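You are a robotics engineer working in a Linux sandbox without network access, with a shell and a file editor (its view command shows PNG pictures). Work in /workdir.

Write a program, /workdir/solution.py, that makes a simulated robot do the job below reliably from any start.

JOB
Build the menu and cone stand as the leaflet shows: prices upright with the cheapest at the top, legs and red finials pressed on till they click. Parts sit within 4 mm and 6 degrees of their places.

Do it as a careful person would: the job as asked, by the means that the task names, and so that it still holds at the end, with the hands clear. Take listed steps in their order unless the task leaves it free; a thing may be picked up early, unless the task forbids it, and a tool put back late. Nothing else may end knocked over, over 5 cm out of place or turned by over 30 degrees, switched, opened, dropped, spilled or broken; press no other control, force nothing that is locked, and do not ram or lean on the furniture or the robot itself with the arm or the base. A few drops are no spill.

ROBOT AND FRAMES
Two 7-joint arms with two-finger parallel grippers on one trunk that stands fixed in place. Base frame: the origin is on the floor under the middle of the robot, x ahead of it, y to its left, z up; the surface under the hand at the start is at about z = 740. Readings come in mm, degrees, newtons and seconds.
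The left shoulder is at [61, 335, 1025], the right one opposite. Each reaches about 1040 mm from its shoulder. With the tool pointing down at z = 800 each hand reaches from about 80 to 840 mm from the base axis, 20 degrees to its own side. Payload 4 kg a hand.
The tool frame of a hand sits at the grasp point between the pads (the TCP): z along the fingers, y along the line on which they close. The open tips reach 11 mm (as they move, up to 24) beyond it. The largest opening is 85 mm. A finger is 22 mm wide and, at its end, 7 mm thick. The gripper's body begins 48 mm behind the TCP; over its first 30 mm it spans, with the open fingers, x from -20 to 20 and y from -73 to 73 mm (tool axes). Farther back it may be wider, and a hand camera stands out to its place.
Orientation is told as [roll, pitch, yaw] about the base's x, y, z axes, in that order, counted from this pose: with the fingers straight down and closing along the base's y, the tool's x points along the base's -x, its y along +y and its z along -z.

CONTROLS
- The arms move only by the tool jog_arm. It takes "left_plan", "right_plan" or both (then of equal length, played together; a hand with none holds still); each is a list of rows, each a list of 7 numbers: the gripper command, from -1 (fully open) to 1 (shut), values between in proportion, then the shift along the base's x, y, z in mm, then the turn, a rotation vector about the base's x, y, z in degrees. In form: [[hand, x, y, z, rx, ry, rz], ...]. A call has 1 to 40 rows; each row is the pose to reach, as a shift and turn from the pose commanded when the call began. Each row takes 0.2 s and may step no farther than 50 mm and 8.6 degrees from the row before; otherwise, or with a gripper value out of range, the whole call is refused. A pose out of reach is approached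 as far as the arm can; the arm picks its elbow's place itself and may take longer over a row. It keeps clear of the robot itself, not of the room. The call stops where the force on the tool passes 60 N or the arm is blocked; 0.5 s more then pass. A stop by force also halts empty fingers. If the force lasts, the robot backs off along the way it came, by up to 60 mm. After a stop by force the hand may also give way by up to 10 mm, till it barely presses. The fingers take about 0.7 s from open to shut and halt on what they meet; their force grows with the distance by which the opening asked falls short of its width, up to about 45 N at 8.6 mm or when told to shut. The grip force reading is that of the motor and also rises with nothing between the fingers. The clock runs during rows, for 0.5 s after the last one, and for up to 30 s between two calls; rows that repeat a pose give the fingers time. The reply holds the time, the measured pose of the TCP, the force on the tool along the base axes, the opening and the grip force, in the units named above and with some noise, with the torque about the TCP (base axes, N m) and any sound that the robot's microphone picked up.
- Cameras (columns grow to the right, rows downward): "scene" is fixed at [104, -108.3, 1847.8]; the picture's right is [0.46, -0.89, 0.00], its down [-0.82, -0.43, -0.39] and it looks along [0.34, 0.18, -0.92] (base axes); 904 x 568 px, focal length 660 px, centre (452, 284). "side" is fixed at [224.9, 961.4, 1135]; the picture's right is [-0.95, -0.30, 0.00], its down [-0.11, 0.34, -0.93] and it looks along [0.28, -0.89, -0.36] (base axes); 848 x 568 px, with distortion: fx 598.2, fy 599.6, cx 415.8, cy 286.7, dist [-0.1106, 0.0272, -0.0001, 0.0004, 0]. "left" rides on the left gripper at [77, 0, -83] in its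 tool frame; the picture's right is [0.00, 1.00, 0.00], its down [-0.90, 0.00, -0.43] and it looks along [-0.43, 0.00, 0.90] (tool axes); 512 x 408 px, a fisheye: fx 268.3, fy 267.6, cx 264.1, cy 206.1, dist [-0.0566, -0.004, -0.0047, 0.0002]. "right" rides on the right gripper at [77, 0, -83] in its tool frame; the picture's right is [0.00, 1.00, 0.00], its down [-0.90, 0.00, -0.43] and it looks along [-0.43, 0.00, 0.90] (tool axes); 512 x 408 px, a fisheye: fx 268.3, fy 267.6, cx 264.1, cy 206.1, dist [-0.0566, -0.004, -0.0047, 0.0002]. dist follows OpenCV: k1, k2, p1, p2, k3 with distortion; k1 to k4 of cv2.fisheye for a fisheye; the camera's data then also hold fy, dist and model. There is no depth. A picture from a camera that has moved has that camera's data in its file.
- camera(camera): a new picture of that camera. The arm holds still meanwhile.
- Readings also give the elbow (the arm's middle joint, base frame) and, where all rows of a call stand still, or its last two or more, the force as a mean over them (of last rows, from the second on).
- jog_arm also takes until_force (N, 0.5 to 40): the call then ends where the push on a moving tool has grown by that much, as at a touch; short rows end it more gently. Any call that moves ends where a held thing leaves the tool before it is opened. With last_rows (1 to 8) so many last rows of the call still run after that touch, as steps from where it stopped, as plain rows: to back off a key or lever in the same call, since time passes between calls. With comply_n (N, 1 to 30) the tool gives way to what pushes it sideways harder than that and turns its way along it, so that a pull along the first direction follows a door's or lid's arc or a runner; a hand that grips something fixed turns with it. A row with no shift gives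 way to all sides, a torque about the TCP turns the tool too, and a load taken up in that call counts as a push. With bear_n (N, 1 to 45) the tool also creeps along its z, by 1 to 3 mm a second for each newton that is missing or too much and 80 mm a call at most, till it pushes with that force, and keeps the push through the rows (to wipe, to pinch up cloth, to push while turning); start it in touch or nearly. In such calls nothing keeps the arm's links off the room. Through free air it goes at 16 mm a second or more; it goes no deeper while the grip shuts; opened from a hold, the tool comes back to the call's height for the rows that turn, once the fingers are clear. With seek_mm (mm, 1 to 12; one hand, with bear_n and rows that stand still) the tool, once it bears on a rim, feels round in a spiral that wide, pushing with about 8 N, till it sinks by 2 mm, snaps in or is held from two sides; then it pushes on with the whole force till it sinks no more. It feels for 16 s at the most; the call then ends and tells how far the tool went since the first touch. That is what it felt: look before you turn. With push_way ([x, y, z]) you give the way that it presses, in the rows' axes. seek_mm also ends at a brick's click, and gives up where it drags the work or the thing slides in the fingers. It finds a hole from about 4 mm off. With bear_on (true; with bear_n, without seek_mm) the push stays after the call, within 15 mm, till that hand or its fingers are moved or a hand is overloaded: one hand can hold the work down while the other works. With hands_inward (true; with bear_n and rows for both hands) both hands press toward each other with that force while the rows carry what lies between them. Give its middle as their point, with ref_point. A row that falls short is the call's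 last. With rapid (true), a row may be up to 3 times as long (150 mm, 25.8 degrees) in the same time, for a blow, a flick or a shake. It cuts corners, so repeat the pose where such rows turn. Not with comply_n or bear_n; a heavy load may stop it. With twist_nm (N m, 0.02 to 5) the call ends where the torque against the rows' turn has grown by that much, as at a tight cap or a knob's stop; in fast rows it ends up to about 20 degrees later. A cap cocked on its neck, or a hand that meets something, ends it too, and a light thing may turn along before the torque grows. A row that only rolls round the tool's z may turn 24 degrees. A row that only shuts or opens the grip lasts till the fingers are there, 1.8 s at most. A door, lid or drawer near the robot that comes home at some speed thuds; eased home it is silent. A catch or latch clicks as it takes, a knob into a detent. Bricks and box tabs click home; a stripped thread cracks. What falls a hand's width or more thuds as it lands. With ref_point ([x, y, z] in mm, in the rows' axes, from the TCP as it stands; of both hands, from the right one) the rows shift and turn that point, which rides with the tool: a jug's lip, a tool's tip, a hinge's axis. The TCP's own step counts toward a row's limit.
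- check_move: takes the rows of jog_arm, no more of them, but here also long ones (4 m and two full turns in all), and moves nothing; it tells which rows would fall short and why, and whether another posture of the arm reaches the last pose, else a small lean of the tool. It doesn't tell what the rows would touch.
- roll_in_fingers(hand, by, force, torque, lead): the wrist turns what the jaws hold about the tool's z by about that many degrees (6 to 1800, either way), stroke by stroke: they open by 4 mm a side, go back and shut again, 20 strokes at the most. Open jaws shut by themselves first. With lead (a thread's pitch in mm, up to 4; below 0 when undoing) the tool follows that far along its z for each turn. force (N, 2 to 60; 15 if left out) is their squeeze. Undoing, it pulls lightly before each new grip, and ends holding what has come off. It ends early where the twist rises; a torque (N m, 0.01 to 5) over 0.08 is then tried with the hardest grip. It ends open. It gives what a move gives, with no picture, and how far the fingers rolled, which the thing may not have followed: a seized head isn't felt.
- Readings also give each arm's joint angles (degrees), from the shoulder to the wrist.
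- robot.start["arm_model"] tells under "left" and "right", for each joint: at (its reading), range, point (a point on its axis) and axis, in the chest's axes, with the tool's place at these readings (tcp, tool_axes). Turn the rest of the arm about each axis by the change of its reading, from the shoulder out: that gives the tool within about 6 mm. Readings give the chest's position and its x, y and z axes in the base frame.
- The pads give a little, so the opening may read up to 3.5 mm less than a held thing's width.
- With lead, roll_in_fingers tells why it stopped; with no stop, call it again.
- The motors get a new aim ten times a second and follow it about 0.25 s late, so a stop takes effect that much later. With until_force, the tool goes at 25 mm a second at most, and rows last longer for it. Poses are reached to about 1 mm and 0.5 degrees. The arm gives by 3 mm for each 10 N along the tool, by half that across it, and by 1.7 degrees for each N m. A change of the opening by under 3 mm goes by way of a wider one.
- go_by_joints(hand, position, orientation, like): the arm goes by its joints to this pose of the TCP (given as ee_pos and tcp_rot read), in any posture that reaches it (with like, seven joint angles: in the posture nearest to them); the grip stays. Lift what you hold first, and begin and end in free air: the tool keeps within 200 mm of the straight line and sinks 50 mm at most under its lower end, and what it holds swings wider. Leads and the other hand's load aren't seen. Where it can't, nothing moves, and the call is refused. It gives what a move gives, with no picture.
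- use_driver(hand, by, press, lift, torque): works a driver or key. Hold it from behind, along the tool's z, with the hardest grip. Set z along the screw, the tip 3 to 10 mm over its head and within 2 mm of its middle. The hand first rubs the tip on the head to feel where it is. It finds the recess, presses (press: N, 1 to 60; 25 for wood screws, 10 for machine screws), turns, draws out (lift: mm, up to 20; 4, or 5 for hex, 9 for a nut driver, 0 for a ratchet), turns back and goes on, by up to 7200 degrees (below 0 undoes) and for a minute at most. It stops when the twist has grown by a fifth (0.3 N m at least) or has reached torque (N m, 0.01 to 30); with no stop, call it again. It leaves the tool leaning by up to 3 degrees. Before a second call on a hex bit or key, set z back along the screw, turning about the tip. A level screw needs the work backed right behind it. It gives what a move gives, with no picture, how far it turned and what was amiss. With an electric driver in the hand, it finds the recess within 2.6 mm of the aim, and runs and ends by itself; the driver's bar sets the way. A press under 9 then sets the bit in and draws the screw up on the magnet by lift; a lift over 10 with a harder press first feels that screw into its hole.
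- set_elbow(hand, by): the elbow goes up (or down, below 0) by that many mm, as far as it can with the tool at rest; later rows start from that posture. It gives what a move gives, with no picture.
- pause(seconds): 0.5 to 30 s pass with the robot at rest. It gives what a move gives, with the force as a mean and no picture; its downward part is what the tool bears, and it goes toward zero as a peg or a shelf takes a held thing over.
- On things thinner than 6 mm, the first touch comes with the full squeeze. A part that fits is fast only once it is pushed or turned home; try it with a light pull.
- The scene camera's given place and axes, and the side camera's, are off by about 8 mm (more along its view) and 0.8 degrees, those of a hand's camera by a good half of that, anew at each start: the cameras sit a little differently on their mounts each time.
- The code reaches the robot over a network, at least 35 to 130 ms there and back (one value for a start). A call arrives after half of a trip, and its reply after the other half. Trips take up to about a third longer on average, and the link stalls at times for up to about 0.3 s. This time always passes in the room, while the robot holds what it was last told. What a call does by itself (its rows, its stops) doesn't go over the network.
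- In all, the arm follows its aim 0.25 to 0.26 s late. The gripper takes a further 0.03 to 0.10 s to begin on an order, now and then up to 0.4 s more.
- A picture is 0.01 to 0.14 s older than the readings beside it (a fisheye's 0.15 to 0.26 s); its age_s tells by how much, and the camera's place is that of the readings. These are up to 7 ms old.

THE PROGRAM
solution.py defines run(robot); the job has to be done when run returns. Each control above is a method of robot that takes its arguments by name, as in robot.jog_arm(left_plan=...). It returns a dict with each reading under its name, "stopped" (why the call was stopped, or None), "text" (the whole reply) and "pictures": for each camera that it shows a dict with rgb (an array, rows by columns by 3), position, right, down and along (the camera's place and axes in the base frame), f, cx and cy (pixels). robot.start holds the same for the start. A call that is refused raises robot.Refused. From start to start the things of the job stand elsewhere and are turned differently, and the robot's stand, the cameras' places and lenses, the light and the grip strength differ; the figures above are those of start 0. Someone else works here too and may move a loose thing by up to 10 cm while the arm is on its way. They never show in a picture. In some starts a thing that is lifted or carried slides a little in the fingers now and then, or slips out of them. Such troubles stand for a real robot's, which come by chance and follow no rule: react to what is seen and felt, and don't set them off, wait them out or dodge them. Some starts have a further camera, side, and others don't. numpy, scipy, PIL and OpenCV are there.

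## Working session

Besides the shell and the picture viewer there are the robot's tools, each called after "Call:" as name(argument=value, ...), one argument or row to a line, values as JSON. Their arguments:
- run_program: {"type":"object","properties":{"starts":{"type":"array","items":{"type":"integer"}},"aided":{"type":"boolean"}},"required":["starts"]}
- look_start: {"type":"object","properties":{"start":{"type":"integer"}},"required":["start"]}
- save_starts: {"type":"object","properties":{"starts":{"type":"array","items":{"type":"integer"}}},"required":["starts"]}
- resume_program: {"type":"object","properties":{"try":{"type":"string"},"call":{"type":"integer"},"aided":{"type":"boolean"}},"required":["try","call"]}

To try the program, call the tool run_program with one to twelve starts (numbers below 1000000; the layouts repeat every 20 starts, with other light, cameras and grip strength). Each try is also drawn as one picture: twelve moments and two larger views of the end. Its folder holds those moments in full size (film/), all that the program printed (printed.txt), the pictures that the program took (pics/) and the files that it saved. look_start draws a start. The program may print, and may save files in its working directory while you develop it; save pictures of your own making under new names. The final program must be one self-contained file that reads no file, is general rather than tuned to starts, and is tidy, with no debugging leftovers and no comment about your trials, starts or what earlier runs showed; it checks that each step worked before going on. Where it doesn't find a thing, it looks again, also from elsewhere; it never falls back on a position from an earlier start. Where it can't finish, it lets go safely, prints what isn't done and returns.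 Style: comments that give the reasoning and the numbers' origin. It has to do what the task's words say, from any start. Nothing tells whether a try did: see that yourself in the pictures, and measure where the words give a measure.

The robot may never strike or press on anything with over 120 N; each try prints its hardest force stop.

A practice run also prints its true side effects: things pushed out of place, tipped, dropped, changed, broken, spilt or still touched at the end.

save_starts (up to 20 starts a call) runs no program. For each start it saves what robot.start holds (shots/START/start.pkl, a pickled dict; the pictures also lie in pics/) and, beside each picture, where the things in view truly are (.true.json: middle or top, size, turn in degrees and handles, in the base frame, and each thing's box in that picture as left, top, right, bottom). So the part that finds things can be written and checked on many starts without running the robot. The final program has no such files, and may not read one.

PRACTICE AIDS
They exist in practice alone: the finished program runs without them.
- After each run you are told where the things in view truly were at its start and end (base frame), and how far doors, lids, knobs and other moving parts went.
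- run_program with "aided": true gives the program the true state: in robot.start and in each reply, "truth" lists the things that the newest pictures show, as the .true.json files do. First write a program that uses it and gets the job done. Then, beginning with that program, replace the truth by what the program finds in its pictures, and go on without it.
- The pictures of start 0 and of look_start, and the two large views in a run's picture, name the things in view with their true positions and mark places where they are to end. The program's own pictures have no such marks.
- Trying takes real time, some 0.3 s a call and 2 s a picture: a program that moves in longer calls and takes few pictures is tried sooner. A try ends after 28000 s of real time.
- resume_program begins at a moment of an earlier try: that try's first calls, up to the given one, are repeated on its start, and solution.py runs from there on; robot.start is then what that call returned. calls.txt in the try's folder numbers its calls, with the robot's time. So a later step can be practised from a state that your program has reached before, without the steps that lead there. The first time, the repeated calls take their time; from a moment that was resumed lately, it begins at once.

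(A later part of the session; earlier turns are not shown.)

```bash
cd /workdir; cat src/10_geometry.py src/20_shapes.py
```

```text
import collections
import functools
import itertools
import math

import cv2
import numpy as np
from scipy.linalg import eigh
from scipy.sparse.csgraph import dijkstra
from scipy.spatial import KDTree
from scipy.spatial.transform import Rotation

# ======================================================================
# Poses: 4x4 matrices in mm; angles in degrees
# ======================================================================

TABLE_Z = 740.0
TOOL_DOWN = np.diag([-1.0, 1.0, -1.0])      # the tool's axes at roll = pitch = yaw = 0
UP = np.array([0.0, 0.0, 1.0])


def turn(vector):
    """Rotation matrix of a rotation vector."""
    return Rotation.from_rotvec(np.asarray(vector, float), degrees=True).as_matrix()


def turn_of(matrix):
    """Rotation vector of a rotation matrix."""
    return Rotation.from_matrix(matrix).as_rotvec(degrees=True)


def pose(place=(0, 0, 0), axes=None):
    T = np.eye(4)
    T[:3, 3] = place
    if axes is not None:
        T[:3, :3] = axes
    return T


def yawed(place, yaw):
    return pose(place, turn([0, 0, yaw]))


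def inverse(T):
    return pose(-T[:3, :3].T @ T[:3, 3], T[:3, :3].T)


def carry(T, points):
    return np.asarray(points, float) @ T[:3, :3].T + T[:3, 3]


def shifted(T, shift):
    return pose(T[:3, 3] + shift, T[:3, :3])


def turned(T, vector, about):
    """T turned by a rotation vector about a point, both in the base frame."""
    R = turn(vector)
    return pose(about + R @ (T[:3, 3] - about), R @ T[:3, :3])


def gap(A, B):
    """Distance and angle between two poses."""
    return (float(np.linalg.norm(A[:3, 3] - B[:3, 3])),
            float(np.linalg.norm(turn_of(A[:3, :3] @ B[:3, :3].T))))


def between(A, B, share):
    return pose(A[:3, 3] + share * (B[:3, 3] - A[:3, 3]), turn(share * turn_of(B[:3, :3] @ A[:3, :3].T)) @ A[:3, :3])


def unit(v):
    v = np.asarray(v, float)
    return v / (np.linalg.norm(v, axis=-1, keepdims=True) + 1e-12)


def angle_between(a, b):
    return math.degrees(math.acos(np.clip(unit(a) @ unit(b), -1, 1)))


def heading(v):
    return math.degrees(math.atan2(v[1], v[0]))


def level(azimuth):
    """The level unit vector of that heading."""
    return np.array([math.cos(math.radians(azimuth)), math.sin(math.radians(azimuth)), 0.0])


class Boxes:
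    """A set of oriented boxes, for asking what hides a point and what is near it."""

    def __init__(self, centres=(), axes=(), halves=()):
        self.centres = np.array(centres, float).reshape(-1, 3)
        self.axes = np.array(axes, float).reshape(-1, 3, 3)
        self.halves = np.array(halves, float).reshape(-1, 3)

    @staticmethod
    def spanning(*spans):
        """Upright boxes, each given as (x0, x1, y0, y1, z0, z1)."""
        s = np.array(spans, float).reshape(-1, 3, 2)
        return Boxes(s.mean(2), [np.eye(3)] * len(s), abs(s[..., 1] - s[..., 0]) / 2)

    @staticmethod
    def union(sets):
        sets = [Boxes()] + list(sets)
        return Boxes(*(np.concatenate([getattr(b, name) for b in sets])
                       for name in ("centres", "axes", "halves")))

    def at(self, T):
        return Boxes(carry(T, self.centres), T[:3, :3] @ self.axes, self.halves)

    def grown(self, by):
        return Boxes(self.centres, self.axes, self.halves + by)

    def hide(self, points, eye):
        """Which points have a box between them and the eye."""
        if not len(points):
            return np.zeros(0, bool)
        # Only boxes near the bundle of sight lines need the exact test.
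        middle = points.mean(0)
        sight = eye - middle
        share = ((self.centres - middle) @ sight / (sight @ sight)).clip(0, 1)
        near = (np.linalg.norm(self.centres - middle - share[:, None] * sight, axis=1)
                < np.linalg.norm(self.halves, axis=1) + np.linalg.norm(points - middle, axis=1).max())
        hidden = np.zeros(len(points), bool)
        for centre, axes, half in zip(self.centres[near], self.axes[near], self.halves[near]):
            start = axes.T @ (points - centre).T
            way = ((eye - centre) @ axes)[:, None] - start + 1e-9
            passing, span = -start / way, half[:, None] / abs(way)
            hidden |= np.maximum((passing - span).max(0), 0) < np.minimum((passing + span).min(0), 1)
        return hidden

    def clearance(self, balls, within):
        """How far each ball (x, y, z, radius) is from the nearest box, capped at `within`."""
        order = np.argsort(balls[:, 2] - balls[:, 3])
        points, radii = balls[order, :3], balls[order, 3]
        extent = np.einsum("bij,bj->bi", abs(self.axes), self.halves) + within
        # Most balls are far above most boxes, so each box only meets those that hang low enough.
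        counts = np.searchsorted(points[:, 2] - radii, self.centres[:, 2] + extent[:, 2])
        low = np.minimum.accumulate(points - radii[:, None])[counts - 1]
        high = np.maximum.accumulate(points + radii[:, None])[counts - 1]
        near = (counts > 0) & ((self.centres + extent > low) & (self.centres - extent < high)).all(1)
        best = np.full(len(balls), float(within))
        for centre, axes, half, n in zip(self.centres[near], self.axes[near], self.halves[near], counts[near]):
            out = abs((points[:n] - centre) @ axes) - half
            deepest = np.maximum(np.maximum(out[:, 0], out[:, 1]), out[:, 2])
            np.maximum(out, 0, out=out)
            apart = np.sqrt(np.einsum("ni,ni->n", out, out)) + np.minimum(deepest, 0) - radii[:n]
            np.minimum(best[:n], apart, out=best[:n])
        return best[np.argsort(order)]

    def skin(self, step):
        """Points on the boxes' faces, at most `step` apart."""
        found = []
        for centre, axes, half in zip(self.centres, self.axes, self.halves):
            ticks = [np.linspace(-1, 1, int(np.ceil(2 * h / step)) + 1) for h in half]
            grid = np.stack(np.meshgrid(*ticks), -1).reshape(-1, 3)
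            found.append(centre + (grid[abs(grid).max(1) == 1] * half) @ axes.T)
        return np.concatenate(found)


# ======================================================================
# The kit. Sizes were measured in calibrated hand-camera pictures.
# Each part's frame has z up as the part sits in the finished stand.
# ======================================================================

class Shape:
    """A part as the camera sees it (its edges) and as the hand meets it (its boxes)."""

    def __init__(self):
        self.lines, self.rounds, self.holes, self.balls = [], [], [], []
        self.solid = Boxes()        # holds the whole part
        self.core = Boxes()         # lies wholly inside it, to tell its own hidden edges

    def block(self, *span, edges=True):
        box = Boxes.spanning(span)
        self.solid = Boxes.union([self.solid, box])
        self.core = Boxes.union([self.core, box.grown(-0.3)])
        if edges:
            self.frame(*span)
        return self

    def frame(self, x0, x1, y0, y1, z0, z1):
        for z in (z0, z1):
            self.rim(x0, x1, y0, y1, z)
        for x, y in itertools.product((x0, x1), (y0, y1)):
            self.line((x, y, z0), (x, y, z1))
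        return self

    def rim(self, x0, x1, y0, y1, z):
        return self.line((x0, y0, z), (x1, y0, z), (x1, y1, z), (x0, y1, z), (x0, y0, z))

    def line(self, *corners):
        self.lines += [np.array(pair, float) for pair in zip(corners, corners[1:])]
        return self

    def round(self, x, y, z0, z1, r0, r1=None):
        """A cylinder or cone along z."""
        r1 = r0 if r1 is None else r1
        self.rounds.append((x, y, z0, z1, r0, r1))
        count = 1 if r0 == r1 else 6
        zs, rs = np.linspace(z0, z1, count + 1), np.linspace(r0, r1, count + 1)
        for i in range(count):
            outer, inner = max(rs[i:i + 2]), 0.69 * min(rs[i:i + 2])
            self.solid = Boxes.union([self.solid, Boxes.spanning(
                (x - outer, x + outer, y - outer, y + outer, zs[i], zs[i + 1]))])
            self.core = Boxes.union([self.core, Boxes.spanning(
                (x - inner, x + inner, y - inner, y + inner, zs[i] + 0.3, zs[i + 1] - 0.3))])
        return self

    def hole(self, x, y, z, r):
        self.holes.append((x, y, z, r))
        return self

    def ball(self, z, r):
        self.balls.append((z, r))
        self.solid = Boxes.union([self.solid, Boxes.spanning((-r, r, -r, r, z - r, z + r))])
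        return self

    def skin(self):
        return self.solid.skin(20)

    def outline(self, eye, step):
        """Points about `step` apart on the edges and outlines seen from `eye` (part frame).

        Returns the points, their tangents and the number of the edge each lies on.
        """
        pieces = []

        def straight(a, b):
            length = np.linalg.norm(b - a)
            count = max(2, int(length / step))
            # Corners are left out: there the picture's edge is rounded off.
            share = np.linspace(0, 1, count)[:, None] * 0.9 + 0.05 if length > 30 else \
                (np.arange(count)[:, None] + 1) / (count + 1)
            pieces.append((a + share * (b - a), np.tile(unit(b - a), (count, 1))))

        def circle(centre, r, u, v, keep=None):
            phi = np.linspace(0, 2 * np.pi, max(12, int(9 * r / step)), endpoint=False)[:, None]
            out, along = np.cos(phi) * u + np.sin(phi) * v, np.cos(phi) * v - np.sin(phi) * u
            points = centre + r * out
            shown = slice(None) if keep is None else keep(points, out)
            pieces.append((points[shown], along[shown]))

        ex, ey = np.eye(3)[:2]
        for a, b in self.lines:
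            straight(a, b)
        for x, y, z, r in self.holes:
            circle(np.array([x, y, z]), r, ex, ey)
        for x, y, z0, z1, r0, r1 in self.rounds:
            slope = (r1 - r0) / (z1 - z0)
            for z, r, cap_seen in ((z0, r0, eye[2] < z0), (z1, r1, eye[2] > z1)):
                circle(np.array([x, y, z]), r, ex, ey, lambda p, out: cap_seen | (
                    ((eye - p) * (out - slope * UP)).sum(1) > 0))
            # The outline is where the wall's normal stands square to the line of sight.
            aside = np.array([eye[0] - x, eye[1] - y, 0])
            cosine = (r0 + slope * (eye[2] - z0)) / (np.linalg.norm(aside) + 1e-9)
            for side in (-1, 1):
                if abs(cosine) < 1:
                    out = level(heading(aside) + side * math.degrees(math.acos(cosine)))
                    straight(np.array([x, y, z0]) + r0 * out, np.array([x, y, z1]) + r1 * out)
                else:
                    pieces.append((np.zeros((0, 3)),) * 2)
        for z, r in self.balls:
            sight = eye - z * UP
            near = r / np.linalg.norm(sight)
            u = unit(np.cross(sight, [0.3, 0.9, 0.1]))
            circle(z * UP + r * near * unit(sight), r * math.sqrt(1 - near ** 2), u, np.cross(unit(sight), u))
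        points, tangents = (np.concatenate(column) for column in zip(*pieces))
        edges = np.concatenate([np.full(len(p), i) for i, (p, _) in enumerate(pieces)])
        seen = ~self.core.hide(points, eye)
        return points[seen], tangents[seen], edges[seen]


FOOT_TOP = 34.0
SOCKET_X, SOCKET_Y = 105.0, 52.0        # the posts' sockets, in the foot's frame
PEG_X, PEG_Y = 116.0, -42.0             # the legs' pegs; the trough's recess lies between them
PEG = 12.5
RECESS_DEPTH = 4.0
POST_TOP = 175.7                        # the post's upper shoulder, from its lower one
TENON = 26.0
PIN = 30.2
GROOVE_END = 42.0
SLAT_HEIGHT = 22.0
RAIL_HEIGHT = 15.5
LEG_TOP = 49.5
LEG_PIN = 12.2
CONE_HOLE_X = 68.0
CONE_LENGTH = 115.0


def make_shapes():
    """Outer edges are given 0.2 mm inside the faces, where their rounding makes them appear."""
    foot = Shape().block(-134.8, 134.8, -79.8, 79.8, 0, FOOT_TOP - 0.7)
    foot.rim(-91.3, 91.3, PEG_Y - 25.5, PEG_Y + 25.5, FOOT_TOP - 0.5)
    for s in (-1, 1):
        foot.rim(s * SOCKET_X - 10.5, s * SOCKET_X + 10.5, SOCKET_Y - 8.5, SOCKET_Y + 8.5, FOOT_TOP - 0.5)
        foot.round(s * PEG_X, PEG_Y, FOOT_TOP - 0.5, FOOT_TOP + PEG, 3.7)

    # The post's groove opens toward its +x.
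    w = 14.8
    post = Shape().block(-9.8, 9.8, -8, 8, -TENON, 0).round(0, 0, POST_TOP, POST_TOP + PIN, 4.4)
    post.block(-w, w, -w, w, 0, GROOVE_END, edges=False).block(-w, 7, -w, w, 0, POST_TOP, edges=False)
    post.rim(-w, w, -w, w, 0).line((w, -7, GROOVE_END), (w, 7, GROOVE_END))
    post.line((-w, -w, POST_TOP), (-w, w, POST_TOP)).line((7, -7, POST_TOP), (7, 7, POST_TOP))
    for s in (-1, 1):
        post.block(-w, w, 7 * s, w * s, 0, POST_TOP, edges=False)
        post.line((-w, w * s, 0), (-w, w * s, POST_TOP), (w, w * s, POST_TOP), (w, w * s, 0))
        post.line((w, 7 * s, GROOVE_END), (w, 7 * s, POST_TOP), (7, 7 * s, POST_TOP))

    slat = Shape().block(-96.3, 96.3, -5.8, 5.8, 0.2, SLAT_HEIGHT - 0.2)

    top_rail = Shape().block(-121.8, 121.8, -14.8, 14.8, 0.2, RAIL_HEIGHT)
    top_rail.block(-74.6, 74.6, -5.2, 5.2, RAIL_HEIGHT, 55.8)
    cone_rail = Shape().block(-132, 132, -28, 28, 0.2, 15)
    for s in (-1, 1):
        top_rail.hole(s * SOCKET_X, 0, RAIL_HEIGHT, 5.5)
        cone_rail.hole(s * PEG_X, 0, 15, 4.2)
    for x in (-CONE_HOLE_X, 0, CONE_HOLE_X):
        cone_rail.hole(x, 0, 15, 18.6)

    # Of the trough only the rolled rim is a clean edge.
    trough = Shape().block(-90, 90, -24, 24, 0, 16.4, edges=False)
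    for s in (-1, 1):
        trough.line((-85, 24.1 * s, 16.4), (85, 24.1 * s, 16.4)).line((90.1 * s, -20, 16.4), (90.1 * s, 20, 16.4))

    leg = Shape().round(0, 0, 0.3, LEG_TOP, 11.9).round(0, 0, LEG_TOP, LEG_TOP + LEG_PIN, 3.7)
    finial = Shape().ball(12.5, 12.8)
    cone = Shape().round(0, 0, 0, CONE_LENGTH, 4.6, 27.9)

    # The leaflet is an A3 board that leans back by 30 degrees; its frame lies in the board,
    # at the middle of its lower edge. A prop stands behind it.
    leaflet = Shape().block(0, 3, -210, 210, 0, 300, edges=False)
    leaflet.line((0, -210, 300), (0, -210, 0), (0, 210, 0), (0, 210, 300), (0, -210, 300))
    leaflet.solid = Boxes.union([leaflet.solid, Boxes.spanning((0, 190, -210, 210, -8, 10)).at(
        pose(axes=turn([0, -30, 0])))])
    return {"leaflet": leaflet, "foot": foot, "post": post, "slat": slat, "top rail": top_rail,
            "cone rail": cone_rail, "trough": trough, "leg": leg, "finial": finial, "cone": cone}


SHAPES = make_shapes()


# ----------------------------------------------------------------------
# The hand, in the tool frame
# ----------------------------------------------------------------------

def tip_reach(opening):
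    """How far the fingertips stand beyond the TCP: 11 mm open, 24 shut, on a 57 mm link."""
    return math.sqrt(57.15 ** 2 - (opening / 2 - 4.9) ** 2) - 32.7


def finger_boxes(opening):
    """The pads, and the links that carry them."""
    y, tip = opening / 2, tip_reach(opening)
    spans = []
    for s in (-1, 1):
        spans += [(-11, 11, s * y, s * (y + 7.5), tip - 38, tip),
                  (-14, 14, s * (y + 1), s * (y + 14), tip - 46, tip - 27),
                  (-20, 20, s * (y + 1), s * (y + 31), tip - 66, tip - 38),
                  (-20, 20, 0, s * (55 + 0.22 * opening), -85, tip - 62)]
    return Boxes.spanning(*spans, (-38, 38, -40, 40, -145, -62))
```

```bash
cd /workdir; cat src/30_vision.py src/40_search.py
```

```text
# ======================================================================
# Pictures, and fitting the parts' shapes to their edges
# ======================================================================

# Shades, as mean and spread of (ln R/G, ln B/G, mean ln level) less the table cloth's own.
# Taking the cloth as the reference cancels the camera's colour cast and exposure.
SHADES = {
    "cloth": ((0.0, 0.0, -0.05), (0.05, 0.05, 0.40)),
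    "white": ((0.11, 0.09, 0.80), (0.05, 0.06, 0.28)),
    "yellow": ((0.22, -0.72, 0.45), (0.08, 0.15, 0.30)),
    "orange": ((0.52, -0.45, 0.30), (0.07, 0.09, 0.30)),
    "purple": ((0.34, 0.55, 0.10), (0.08, 0.10, 0.35)),
    "brown": ((0.35, -0.05, -0.15), (0.07, 0.07, 0.30)),
    "pink": ((0.42, 0.15, 0.60), (0.07, 0.05, 0.28)),
    "blue": ((0.04, 0.31, -0.15), (0.06, 0.08, 0.35)),
    "beech": ((0.32, -0.22, 0.42), (0.06, 0.06, 0.26)),
    "red": ((0.87, 0.04, 0.10), (0.16, 0.07, 0.40)),
}
SHADE_STEP = np.float32([0.025, 0.025, 0.1])


def shade_table():
    """Over a grid of colours: how likely each is of each shade, from 0 to 255.

    A face turned from the light is much darker than the top, and there as in glare the hue pales.
    """
    grid = np.stack(np.meshgrid(*(np.arange(-n, n + 1) for n in (60, 60, 20)), indexing="ij"), -1) * SHADE_STEP
    odds = np.zeros(grid.shape[:3] + (len(SHADES),), np.float32)
    for i, ((red, blue, light), spread) in enumerate(SHADES.values()):
        for share, hue, lighter in ((1, 1, 0), (0.3, 0.85, -0.8), (0.12, 0.72, 0.2)):
            off = (grid - np.float32([hue * red, hue * blue, light + lighter])) / np.float32(spread)
            odds[..., i] += share * (1 + (off ** 2).sum(-1) / 8) ** -5.5
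    return np.uint8(odds * (255 / (odds.sum(-1, keepdims=True) + 0.002)))


SHADE_TABLE = shade_table()


def shade_numbers(names):
    return [list(SHADES).index(name) for name in names]


class Mount:
    """How a camera truly sits against the place it reports (6 numbers, in its own axes)."""

    def __init__(self, spread_mm, spread_deg):
        self.spread = np.array([spread_mm] * 3 + [spread_deg] * 3)
        self.change = np.zeros(6)
        self.T = np.eye(4)
        self.cloth = None       # the table cloth's shade in this camera

    def move(self, step):
        self.change += step
        self.T = pose(self.change[:3], turn(self.change[3:]))


class View:
    """One picture. For a hand camera, `hand` gives the gripper's boxes in the base frame."""

    def __init__(self, picture, mount, hand=None):
        self.mount, self.hand = mount, hand or Boxes()
        u, _, v = np.linalg.svd(np.array([picture["right"], picture["down"], picture["along"]], float).T)
        self.reported = pose(picture["position"], u @ v)
        self.focal = np.array([picture["f"], picture.get("fy", picture["f"])], float)
        self.centre = np.array([picture["cx"], picture["cy"]], float)
        self.fisheye = picture.get("model") == "fisheye"
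        self.dist = np.array(picture.get("dist", [0] * 5), float)
        self.rgb = np.asarray(picture["rgb"])
        # Colour differences count double, as dark wood on the green cloth differs in little else.
        self.tones = cv2.cvtColor(self.rgb.astype(np.float32), cv2.COLOR_RGB2YCrCb) * np.float32([1, 2, 2])
        self.usable = np.zeros(self.rgb.shape[:2], np.uint8)
        self.usable[3:-3, 3:-3] = 1
        if self.fisheye:    # the picture's corners are black beyond 262 px from its middle
            rows, columns = np.indices(self.usable.shape)
            self.usable[np.hypot(columns - self.centre[0], rows - self.centre[1]) > 250] = 0

    @property
    def T(self):
        return self.reported @ self.mount.T

    def project(self, points):
        T = self.T
        p = (points - T[:3, 3]) @ T[:3, :3]
        r = np.hypot(p[..., 0], p[..., 1]) + 1e-9
        k = self.dist
        if self.fisheye:
            t = np.minimum(np.arctan2(r, p[..., 2]), 1.4)
            scale = t * (1 + t ** 2 * (k[0] + t ** 2 * (k[1] + t ** 2 * (k[2] + t ** 2 * k[3])))) / r
        else:
            t = np.minimum(r / np.maximum(p[..., 2], 1e-6), 1.5)
            scale = t * (1 + t ** 2 * (k[0] + t ** 2 * (k[1] + t ** 2 * k[4]))) / r
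        return p[..., :2] * scale[..., None] * self.focal + self.centre

    def rays(self, pixels):
        K = np.array([[self.focal[0], 0, self.centre[0]], [0, self.focal[1], self.centre[1]], [0, 0, 1]])
        undo = cv2.fisheye.undistortPoints if self.fisheye else cv2.undistortPoints
        flat = undo(np.asarray(pixels, float).reshape(-1, 1, 2), K, self.dist).reshape(-1, 2)
        return unit(np.c_[flat, np.ones(len(flat))]) @ self.T[:3, :3].T

    @staticmethod
    def inside(pixels, mask):
        height, width = mask.shape
        u, v = np.rint(pixels[..., 0]).astype(int), np.rint(pixels[..., 1]).astype(int)
        return mask[np.clip(v, 0, height - 1), np.clip(u, 0, width - 1)] > 0

    def shows(self, points, others=None):
        """The points' pixels, and which of them neither the hand nor those boxes hide."""
        pixels = self.project(points)
        seen = self.inside(pixels, self.usable)
        seen[seen] = ~Boxes.union([self.hand, others or Boxes()]).hide(points[seen], self.T[:3, 3])
        return pixels, seen

    def clear(self, screens):
        """1 where the picture shows neither the gripper nor those boxes."""
        height, width = self.usable.shape
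        pixels = np.stack(np.meshgrid(np.arange(2, width, 4), np.arange(2, height, 4)), -1)
        eye = self.T[:3, 3]
        hidden = Boxes.union([self.hand, screens]).hide(eye + 1500 * self.rays(pixels), eye).reshape(pixels.shape[:2])
        return self.usable * (cv2.resize(hidden.astype(np.float32), (width, height)) < 0.1)

    def shades(self):
        """How likely each pixel is to be of each shade: (rows, columns, shades)."""
        logs = np.log(cv2.GaussianBlur(self.rgb.astype(np.float32), (0, 0), 0.6) + 8)
        shade = np.stack([logs[..., 0] - logs[..., 1], logs[..., 2] - logs[..., 1], logs.mean(2)], -1)
        # The cloth is the commonest hue on the table's plane within the arms' reach.
        grid = np.stack(np.meshgrid(np.arange(300, 800, 12.0), np.arange(-480, 400, 12.0), [TABLE_Z]), -1)
        pixels, seen = self.shows(grid.reshape(-1, 3))
        samples = shade[pixels[seen, 1].astype(int), pixels[seen, 0].astype(int)]
        if self.mount.cloth is None:
            alike = np.linalg.norm(samples[::5, None, :2] - samples[None, ::2, :2], axis=2) < 0.04
            self.mount.cloth = samples[::5][alike.sum(1).argmax()]
        cloth = samples[np.linalg.norm(samples[:, :2] - self.mount.cloth[:2], axis=1) < 0.07]
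        if len(cloth) > 200:
            self.mount.cloth = np.median(cloth, 0)
        half = np.array(SHADE_TABLE.shape[:3]) // 2
        cell = np.rint((shade - self.mount.cloth) / SHADE_STEP).astype(int).clip(-half, half) + half
        return SHADE_TABLE[cell[..., 0], cell[..., 1], cell[..., 2]]

    def edge_samples(self, shape, T, others, sharp=True):
        """The part's edge points that this picture should show.

        Returns their places, their pixels, the edges' normals in the picture, how far
        each moves along that normal per mm of shift (a row of 3), and their edge numbers.
        """
        eye = self.T[:3, 3]
        local_eye = carry(inverse(T), eye)
        step = np.clip(4 * np.linalg.norm(local_eye) / self.focal[0], 2, 6)
        points, tangents, edges = shape.outline(local_eye, step)
        points, tangents = carry(T, points), tangents @ T[:3, :3].T
        pixels, keep = self.shows(points, others)
        points, tangents, edges, pixels = points[keep], tangents[keep], edges[keep], pixels[keep]
        slopes = np.stack([self.project(points + 0.1 * e) - pixels for e in np.eye(3)], -1) / 0.1
        along = unit(np.einsum("nij,nj->ni", slopes, tangents))
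        normals = along[:, ::-1] * [1, -1]
        keep = abs((tangents * unit(points - eye)).sum(1)) < 0.989       # not seen end-on
        if sharp:       # two edges within 2.5 px blur into one that lies between them
            i, j = KDTree(pixels).query_pairs(3.8, output_type="ndarray").T
            across = abs(((pixels[i] - pixels[j]) * normals[i]).sum(1))
            crowded = (across < 2.5) & (across > 0.6) & (abs((along[i] * along[j]).sum(1)) > 0.9) & (edges[i] != edges[j])
            keep[i[crowded]] = keep[j[crowded]] = False
        return (points[keep], pixels[keep], normals[keep],
                np.einsum("ni,nij->nj", normals, slopes)[keep], edges[keep])

    def edges_across(self, pixels, normals, reach):
        """The picture's edges on each normal, within `reach` px: their offsets and strengths (0..1)."""
        ticks = np.arange(-reach - 1.5, reach + 1.6, 0.5)
        profile = 0
        for side in (-1.2, 0, 1.2):
            at = (pixels + side * normals[:, ::-1] * [1, -1])[:, None] + ticks[:, None] * normals[:, None]
            at = at.astype(np.float32)
            profile = profile + cv2.remap(self.tones, at[..., 0], at[..., 1], cv2.INTER_CUBIC,
                                          borderMode=cv2.BORDER_REPLICATE) / 3
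        slope = np.linalg.norm(profile[:, 3:] - profile[:, :-3], axis=2)
        light = profile[:, 1:-2, 0] + 40
        before, here, after = slope[:, :-2], slope[:, 1:-1], slope[:, 2:]
        peak = (here > before) & (here >= after)
        offsets = (ticks[2:-3] + 0.25) + 0.25 * (after - before) / np.maximum(2 * here - before - after, 1e-6)
        # The camera's sharpening puts a faint echo beside each strong edge.
        peak &= here > 0.35 * cv2.dilate(here, np.ones((1, 13), np.uint8))
        contrast = here / light[:, 1:-1]
        strength = np.where(peak, contrast ** 2 / (contrast ** 2 + 0.11 ** 2), 0)
        best = np.argsort(-strength, axis=1)[:, :5]
        return np.take_along_axis(offsets * peak, best, 1), np.take_along_axis(strength, best, 1)


class Guess:
    """A part's pose under fitting. It may shift and turn about the axes of `frame`, by about `spread`."""

    def __init__(self, shape, T, frame, spread, others=None):
        self.shape, self.first, self.T, self.frame = shape, T, T, frame
        self.spread, self.others = np.array(spread, float), others or Boxes()
        self.change = np.zeros(6)
        self.support = 0.0      # the share of its expected edge points that the pictures show
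        self.firmness = 0.0     # the same for its weakest direction: a slat's sides fit also when its ends don't
        self.count = 0
        self.doubt = self.spread.copy()

    @property
    def sure(self):
        """A right fit is firm by 0.6 or more, one that has caught on the wrong edges by under 0.45."""
        return self.firmness > 0.48 and self.support > 0.45 and self.doubt[:3].max() < 2

    def move(self, step):
        self.change += step
        self.T = self.frame @ pose(self.change[:3], turn(self.change[3:])) @ inverse(self.frame) @ self.first


def lever(slopes, points, frame):
    """How edge points move in the picture for shifts along, and turns about, the frame's axes."""
    return np.c_[slopes @ frame[:3, :3], np.radians(np.cross(points - frame[:3, 3], slopes) @ frame[:3, :3])]


def fit(guesses, views, blur=3.0, mounts=()):
    """Move the guesses (and those mounts) till their edges lie on the pictures' edges.

    Each edge point is drawn toward the picture's edges near it, weighted by their strength
    and by a bell whose width shrinks from `blur` px, the error allowed at the outset, to 0.5 px.
    """
    movers = list(guesses) + list(mounts)
    size = 6 * len(movers)
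    spread = np.concatenate([m.spread for m in movers])
    showing = [[view for view in views if view.shows(carry(g.T, g.shape.skin), g.others)[1].any()] for g in guesses]
    widths = [blur]
    while widths[-1] > 0.5:
        widths.append(max(0.5, widths[-1] * 0.62))
    for width in widths + [0.5]:
        blocks = []
        for i, guess in enumerate(guesses):
            for view in showing[i]:
                points, pixels, normals, slopes, _ = view.edge_samples(guess.shape, guess.T, guess.others, width < 0.9)
                if not len(points):
                    continue
                rows = np.zeros((len(points), size))
                rows[:, 6 * i:6 * i + 6] = lever(slopes, points, guess.frame @ pose(guess.change[:3]))
                if view.mount in movers:
                    j = 6 * movers.index(view.mount)
                    rows[:, j:j + 6] = -lever(slopes, points, view.T)
                blocks.append((rows, *view.edges_across(pixels, normals, math.ceil(2.5 * width + 1)),
                               np.full(len(points), i)))
        if not blocks:
            return
        rows, offsets, strengths, owner = (np.concatenate(column) for column in zip(*blocks))
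        now = np.concatenate([mover.change for mover in movers])
        step = np.zeros(size)
        for _ in range(6):
            bell = strengths * np.exp(-0.5 * ((offsets - (rows @ step)[:, None]) / width) ** 2)
            weights = bell / (bell.sum(1, keepdims=True) + 0.15)
            # Neighbouring points err together, so each counts as good to twice the bell's width.
            normal = (rows.T * weights.sum(1)) @ rows / (2 * width) ** 2 + np.diag(spread ** -2.0)
            step = np.linalg.solve(normal, rows.T @ (weights * offsets).sum(1) / (2 * width) ** 2 - now / spread ** 2)
        for i, mover in enumerate(movers):
            mover.move(step[6 * i:6 * i + 6])
    doubt = np.sqrt(np.diag(np.linalg.inv(normal)))
    shown = (strengths * (abs(offsets - (rows @ step)[:, None]) < 0.9)).max(1)
    for i, guess in enumerate(guesses):
        guess.count = int((owner == i).sum())
        guess.support = float(shown[owner == i].sum() / (guess.count + 3))
        guess.doubt = doubt[6 * i:6 * i + 6]
        own, prior = rows[owner == i, 6 * i:6 * i + 6], np.diag(guess.spread ** -2.0)
        guess.firmness = float(eigh((own.T * shown[owner == i]) @ own + prior, own.T @ own + prior)[0][0])


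# ======================================================================
# Finding parts that lie on the table
# ======================================================================

def resting(height, vector=(0, 0, 0)):
    return pose((0, 0, height), turn(vector))


CONE_SLOPE = math.degrees(math.atan((27.9 - 4.6) / CONE_LENGTH))

# The ways a part can lie on the table; the first is how the kit is laid out.
RESTS = {
    "leaflet": [resting(4.6, (0, 30, 0))],
    "foot": [resting(0)],
    "post": [resting(15, (0, -90, 0)) @ yawed((0, 0, 0), roll) for roll in (0, 90, 180, 270)],
    "slat": [resting(0), resting(6, (90, 0, 0))],
    "top rail": [resting(0), resting(14.5, (102, 0, 0))],
    "cone rail": [resting(0)],
    "trough": [resting(0), resting(16.6, (180, 0, 0))],
    "leg": [resting(0), resting(12, (0, 90, 0))],
    "finial": [resting(0)],
    "cone": [resting(4.4, (0, 90 - CONE_SLOPE, 0)), resting(CONE_LENGTH, (180, 0, 0))],
}

# Per kind: the shades that it shows, and those that must make up at least that share of it.
LOOKS = {
    "leaflet": (["white"], ["white"], 0.6),
    "foot": (["brown"], ["brown"], 0.9),
    "post": (["beech", "brown"], ["beech"], 0.55),
    "top rail": (["brown", "blue"], ["blue"], 0.2),
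    "cone rail": (["beech"], ["beech"], 0.7),
    "trough": (["white"], ["white"], 0.7),
    "leg": (["beech"], ["beech"], 0.7),
    "finial": (["red"], ["red"], 0.5),
    "cone": (["beech", "red", "white", "pink"], ["red", "pink"], 0.1),
}


class Part:
    def __init__(self, kind, shade=None):
        self.kind, self.shape = kind, SHAPES[kind]
        self.name = f"{shade} {kind}" if shade else kind
        self.looks = ([shade], [shade], 0.7) if shade else LOOKS[kind]
        self.T = None           # its pose, None while it is unknown
        self.missed = None      # while it is unknown: the place around which to look first
        self.seat = None        # its pose in the foot's frame while it stands on the foot
        self.step = None        # the step of the leaflet that it fulfils there
        self.gripped = None     # the opening at which the fingers hold it
        self.relays = 0         # how often it was put down on its way

    @property
    def boxes(self):
        return Boxes() if self.T is None else self.shape.solid.at(self.T)

    def lose(self):
        self.missed = middle_of(self.shape, self.T) * [1, 1, 0] + TABLE_Z * UP
        self.T = self.seat = self.step = None


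def middle_of(shape, T):
    solid = shape.solid
    return carry(T, ((solid.centres + solid.halves).max(0) + (solid.centres - solid.halves).min(0)) / 2)


def on_table(part, T, others, spread_mm=8.0, spread_deg=5.0):
    """A guess that may slide and spin on the table."""
    return Guess(part.shape, T, pose(middle_of(part.shape, T)),
                 [spread_mm, spread_mm, 0.05, 0.02, 0.02, spread_deg], others)


class TopView:
    """The pictures' shades laid over each other on level planes, seen from straight above."""

    CELL = 3.0

    def __init__(self, views, screens=None):
        """`screens` are tall things, whose shades must not be taken for something on the table behind them."""
        self.views = views
        self.masks = [view.clear(screens or Boxes()) for view in views]
        self.grid = np.stack(np.meshgrid(np.arange(130, 1090, self.CELL), np.arange(-760, 680, self.CELL)), -1)
        self.planes, self.scores = {}, {}

    def plane(self, height):
        """The shades' weighted means over the pictures, and the most cloth that any of them shows."""
        height = 12 * round(height / 12)
        if height not in self.planes:
            points = np.dstack([self.grid, np.full(self.grid.shape[:2], TABLE_Z + height)]).reshape(-1, 3)
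            sums, total = np.zeros((len(points), len(SHADES)), np.float32), np.full(len(points), 1e-4, np.float32)
            cloth = np.zeros(len(points), np.float32)
            for view, mask in zip(self.views, self.masks):
                sight = view.T[:3, 3] - points
                # Steep, near views are sharpest and show least of the parts' sides.
                weight = (sight[:, 2].clip(1) ** 2 / np.einsum("ni,ni->n", sight, sight)) ** 3
                cells = np.flatnonzero(weight > 0.01)
                pixels = view.project(points[cells])
                seen = view.inside(pixels, mask)
                cells, (u, v) = cells[seen], np.rint(pixels[seen]).astype(int).T
                weight = np.float32(weight[cells] * (view.focal[0] / sight[cells, 2]) ** 2)
                sums[cells] += weight[:, None] * view.shades[v, u]
                total[cells] += weight
                cloth[cells] = np.maximum(cloth[cells], view.shades[v, u, 0] / 255)
            size = self.grid.shape[:2]
            self.planes[height] = np.uint8(sums / total[:, None]).reshape(*size, -1), cloth.reshape(size)
        return self.planes[height]

    def shadow(self, boxes):
        """The boxes seen from above, as a mask."""
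        mask = np.zeros(self.grid.shape[:2], np.uint8)
        signs = np.array(list(itertools.product((-1, 1), repeat=3)))
        for centre, axes, half in zip(boxes.centres, boxes.axes, boxes.halves):
            corners = ((centre + (signs * half) @ axes.T)[:, :2] - self.grid[0, 0]) / self.CELL
            cv2.fillConvexPoly(mask, cv2.convexHull(np.rint(corners * 16).astype(np.int32)), 1, shift=4)
        return mask

    def score(self, part, solid):
        """For each cell, how well these boxes fit there (the part's shades within their shadow,
        cloth around it), and at what yaw."""
        shades, main, share = part.looks
        plane, cloth = self.plane(np.percentile(solid.skin(6)[:, 2], 62))
        body, main = (plane[..., shade_numbers(names)].sum(2, dtype=np.float32) / 255 for names in (shades, main))
        layers = body, main / share, cloth * (1 - 0.5 * body)
        centre = np.array(body.shape[::-1]) // 2
        mask = self.shadow(solid.grown(-1.2).at(pose((*self.grid[centre[1], centre[0]], 0))))
        ring = cv2.dilate(mask, np.ones((9, 9), np.uint8)) - cv2.dilate(mask, np.ones((3, 3), np.uint8))
        inner, outer = (np.argwhere(m)[:, ::-1] - centre for m in (mask, ring))
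        inner, outer = (p[np.random.default_rng(0).permutation(len(p))[:70]] for p in (inner, outer))
        radius = int(np.linalg.norm(outer, axis=1).max()) + 2
        width = int(2 * cv2.distanceTransform(mask, cv2.DIST_L2, 3).max()) | 1
        likely = ((cv2.blur(body, (width, width)) > 0.3) & (cv2.blur(layers[1], (radius, radius)) > 0.03)
                  & (cv2.blur(cloth, (2 * radius, 2 * radius)) > 0.25))
        rows, columns = np.nonzero(likely)
        layers = [np.pad(layer, radius) for layer in layers]
        stride = layers[0].shape[1]
        cells = ((rows + radius) * stride + columns + radius)[:, None]
        # The leaflet faces the robot; of the other shadows only a cone's tells its ends apart.
        yaws = np.arange(*{"leaflet": (-60, 60), "cone": (0, 360)}.get(part.kind, (0, 180)), min(150 / radius, 30))
        marks = []
        for yaw in yaws:
            within, around = (cells + np.rint(p @ turn([0, 0, yaw])[:2, :2].T).astype(int) @ [1, stride]
                              for p in (inner, outer))
            marks.append(layers[0].take(within).mean(1) * np.minimum(layers[1].take(within).mean(1), 1)
                         * layers[2].take(around).mean(1))
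        best, best_yaw = np.zeros_like(body), np.zeros_like(body)
        best[rows, columns], best_yaw[rows, columns] = np.max(marks, 0), yaws[np.argmax(marks, 0)]
        return best, best_yaw

    def candidates(self, part, rest, taken, count):
        """The likeliest poses of the part lying that way, outside the boxes that are taken."""
        # Of the leaflet only the lowest strip lies near one level plane.
        solid = Boxes.spanning((0, 3, -210, 210, 0, 45)) if part.kind == "leaflet" else part.shape.solid
        rest = shifted(rest, -solid.at(rest).skin(6).mean(0) * [1, 1, 0])
        key = part.name, rest.tobytes()
        if key not in self.scores:
            self.scores[key] = self.score(part, solid.at(rest))
        best, best_yaw = self.scores[key]
        best = best * (1 - self.shadow(taken))
        found = []
        while len(found) < count and best.max() > max([0.12] + [0.5 * score for score, _ in found]):
            row, column = np.unravel_index(best.argmax(), best.shape)
            T = yawed((*self.grid[row, column], TABLE_Z), best_yaw[row, column]) @ rest
            found.append((float(best[row, column]), T))
            best *= 1 - self.shadow(solid.grown(8).at(T))
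            best[row, column] = 0
        return found


def likeness(part, T, views, others):
    """The share of the part's visible faces that the pictures show in the part's shades."""
    shape = part.shape
    points = carry(T, shape.core.skin(7) if len(shape.core.centres) else shape.solid.grown(-7).skin(3))
    values = []
    for view in views:
        pixels, seen = view.shows(points, Boxes.union([others, shape.core.grown(-0.5).at(T)]))
        u, v = np.rint(pixels[seen]).astype(int).T
        values.append(view.shades[v, u][:, shade_numbers(part.looks[0])].sum(1) / 255)
    values = np.concatenate(values)
    return float(values.sum() / (len(values) + 1))


def nearest_views(views, place, count):
    """The pictures that show that place largest."""
    def size(view):
        sight = view.T[:3, 3] - place
        return view.shows(place + np.array([[0, 0, 0], [40, 40, 0], [-40, -40, 0], [40, -40, 0], [-40, 40, 0]]))[
            1].mean() * view.focal[0] / np.linalg.norm(sight) * unit(sight)[2]
    return sorted(views, key=size, reverse=True)[:count]


def search(part, top, others, rests):
    """The pose that fits the part best, clear of the other things, and a mark for it (0..1)."""
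    best, best_mark = None, 0.0
    for score, T in sorted((c for rest in rests for c in top.candidates(part, rest, others, 6)), key=lambda c: -c[0]):
        if score * 0.8 < best_mark:
            break
        middle = middle_of(part.shape, T)
        views = nearest_views(top.views, middle, 3)
        # The shadow hardly tells the ends of these apart; their edges do.
        for flip in (0, 180) if part.kind in ("foot", "post") else (0,):
            rough = part.kind == "leaflet"
            guess = on_table(part, turned(T, [0, 0, flip], middle), others, *((25, 8) if rough else ()))
            fit([guess], views, blur=9 if rough else 3)
            mark = score * guess.support * likeness(part, guess.T, views, others)
            if mark > best_mark:
                best, best_mark = guess.T, mark
    return best, best_mark
```

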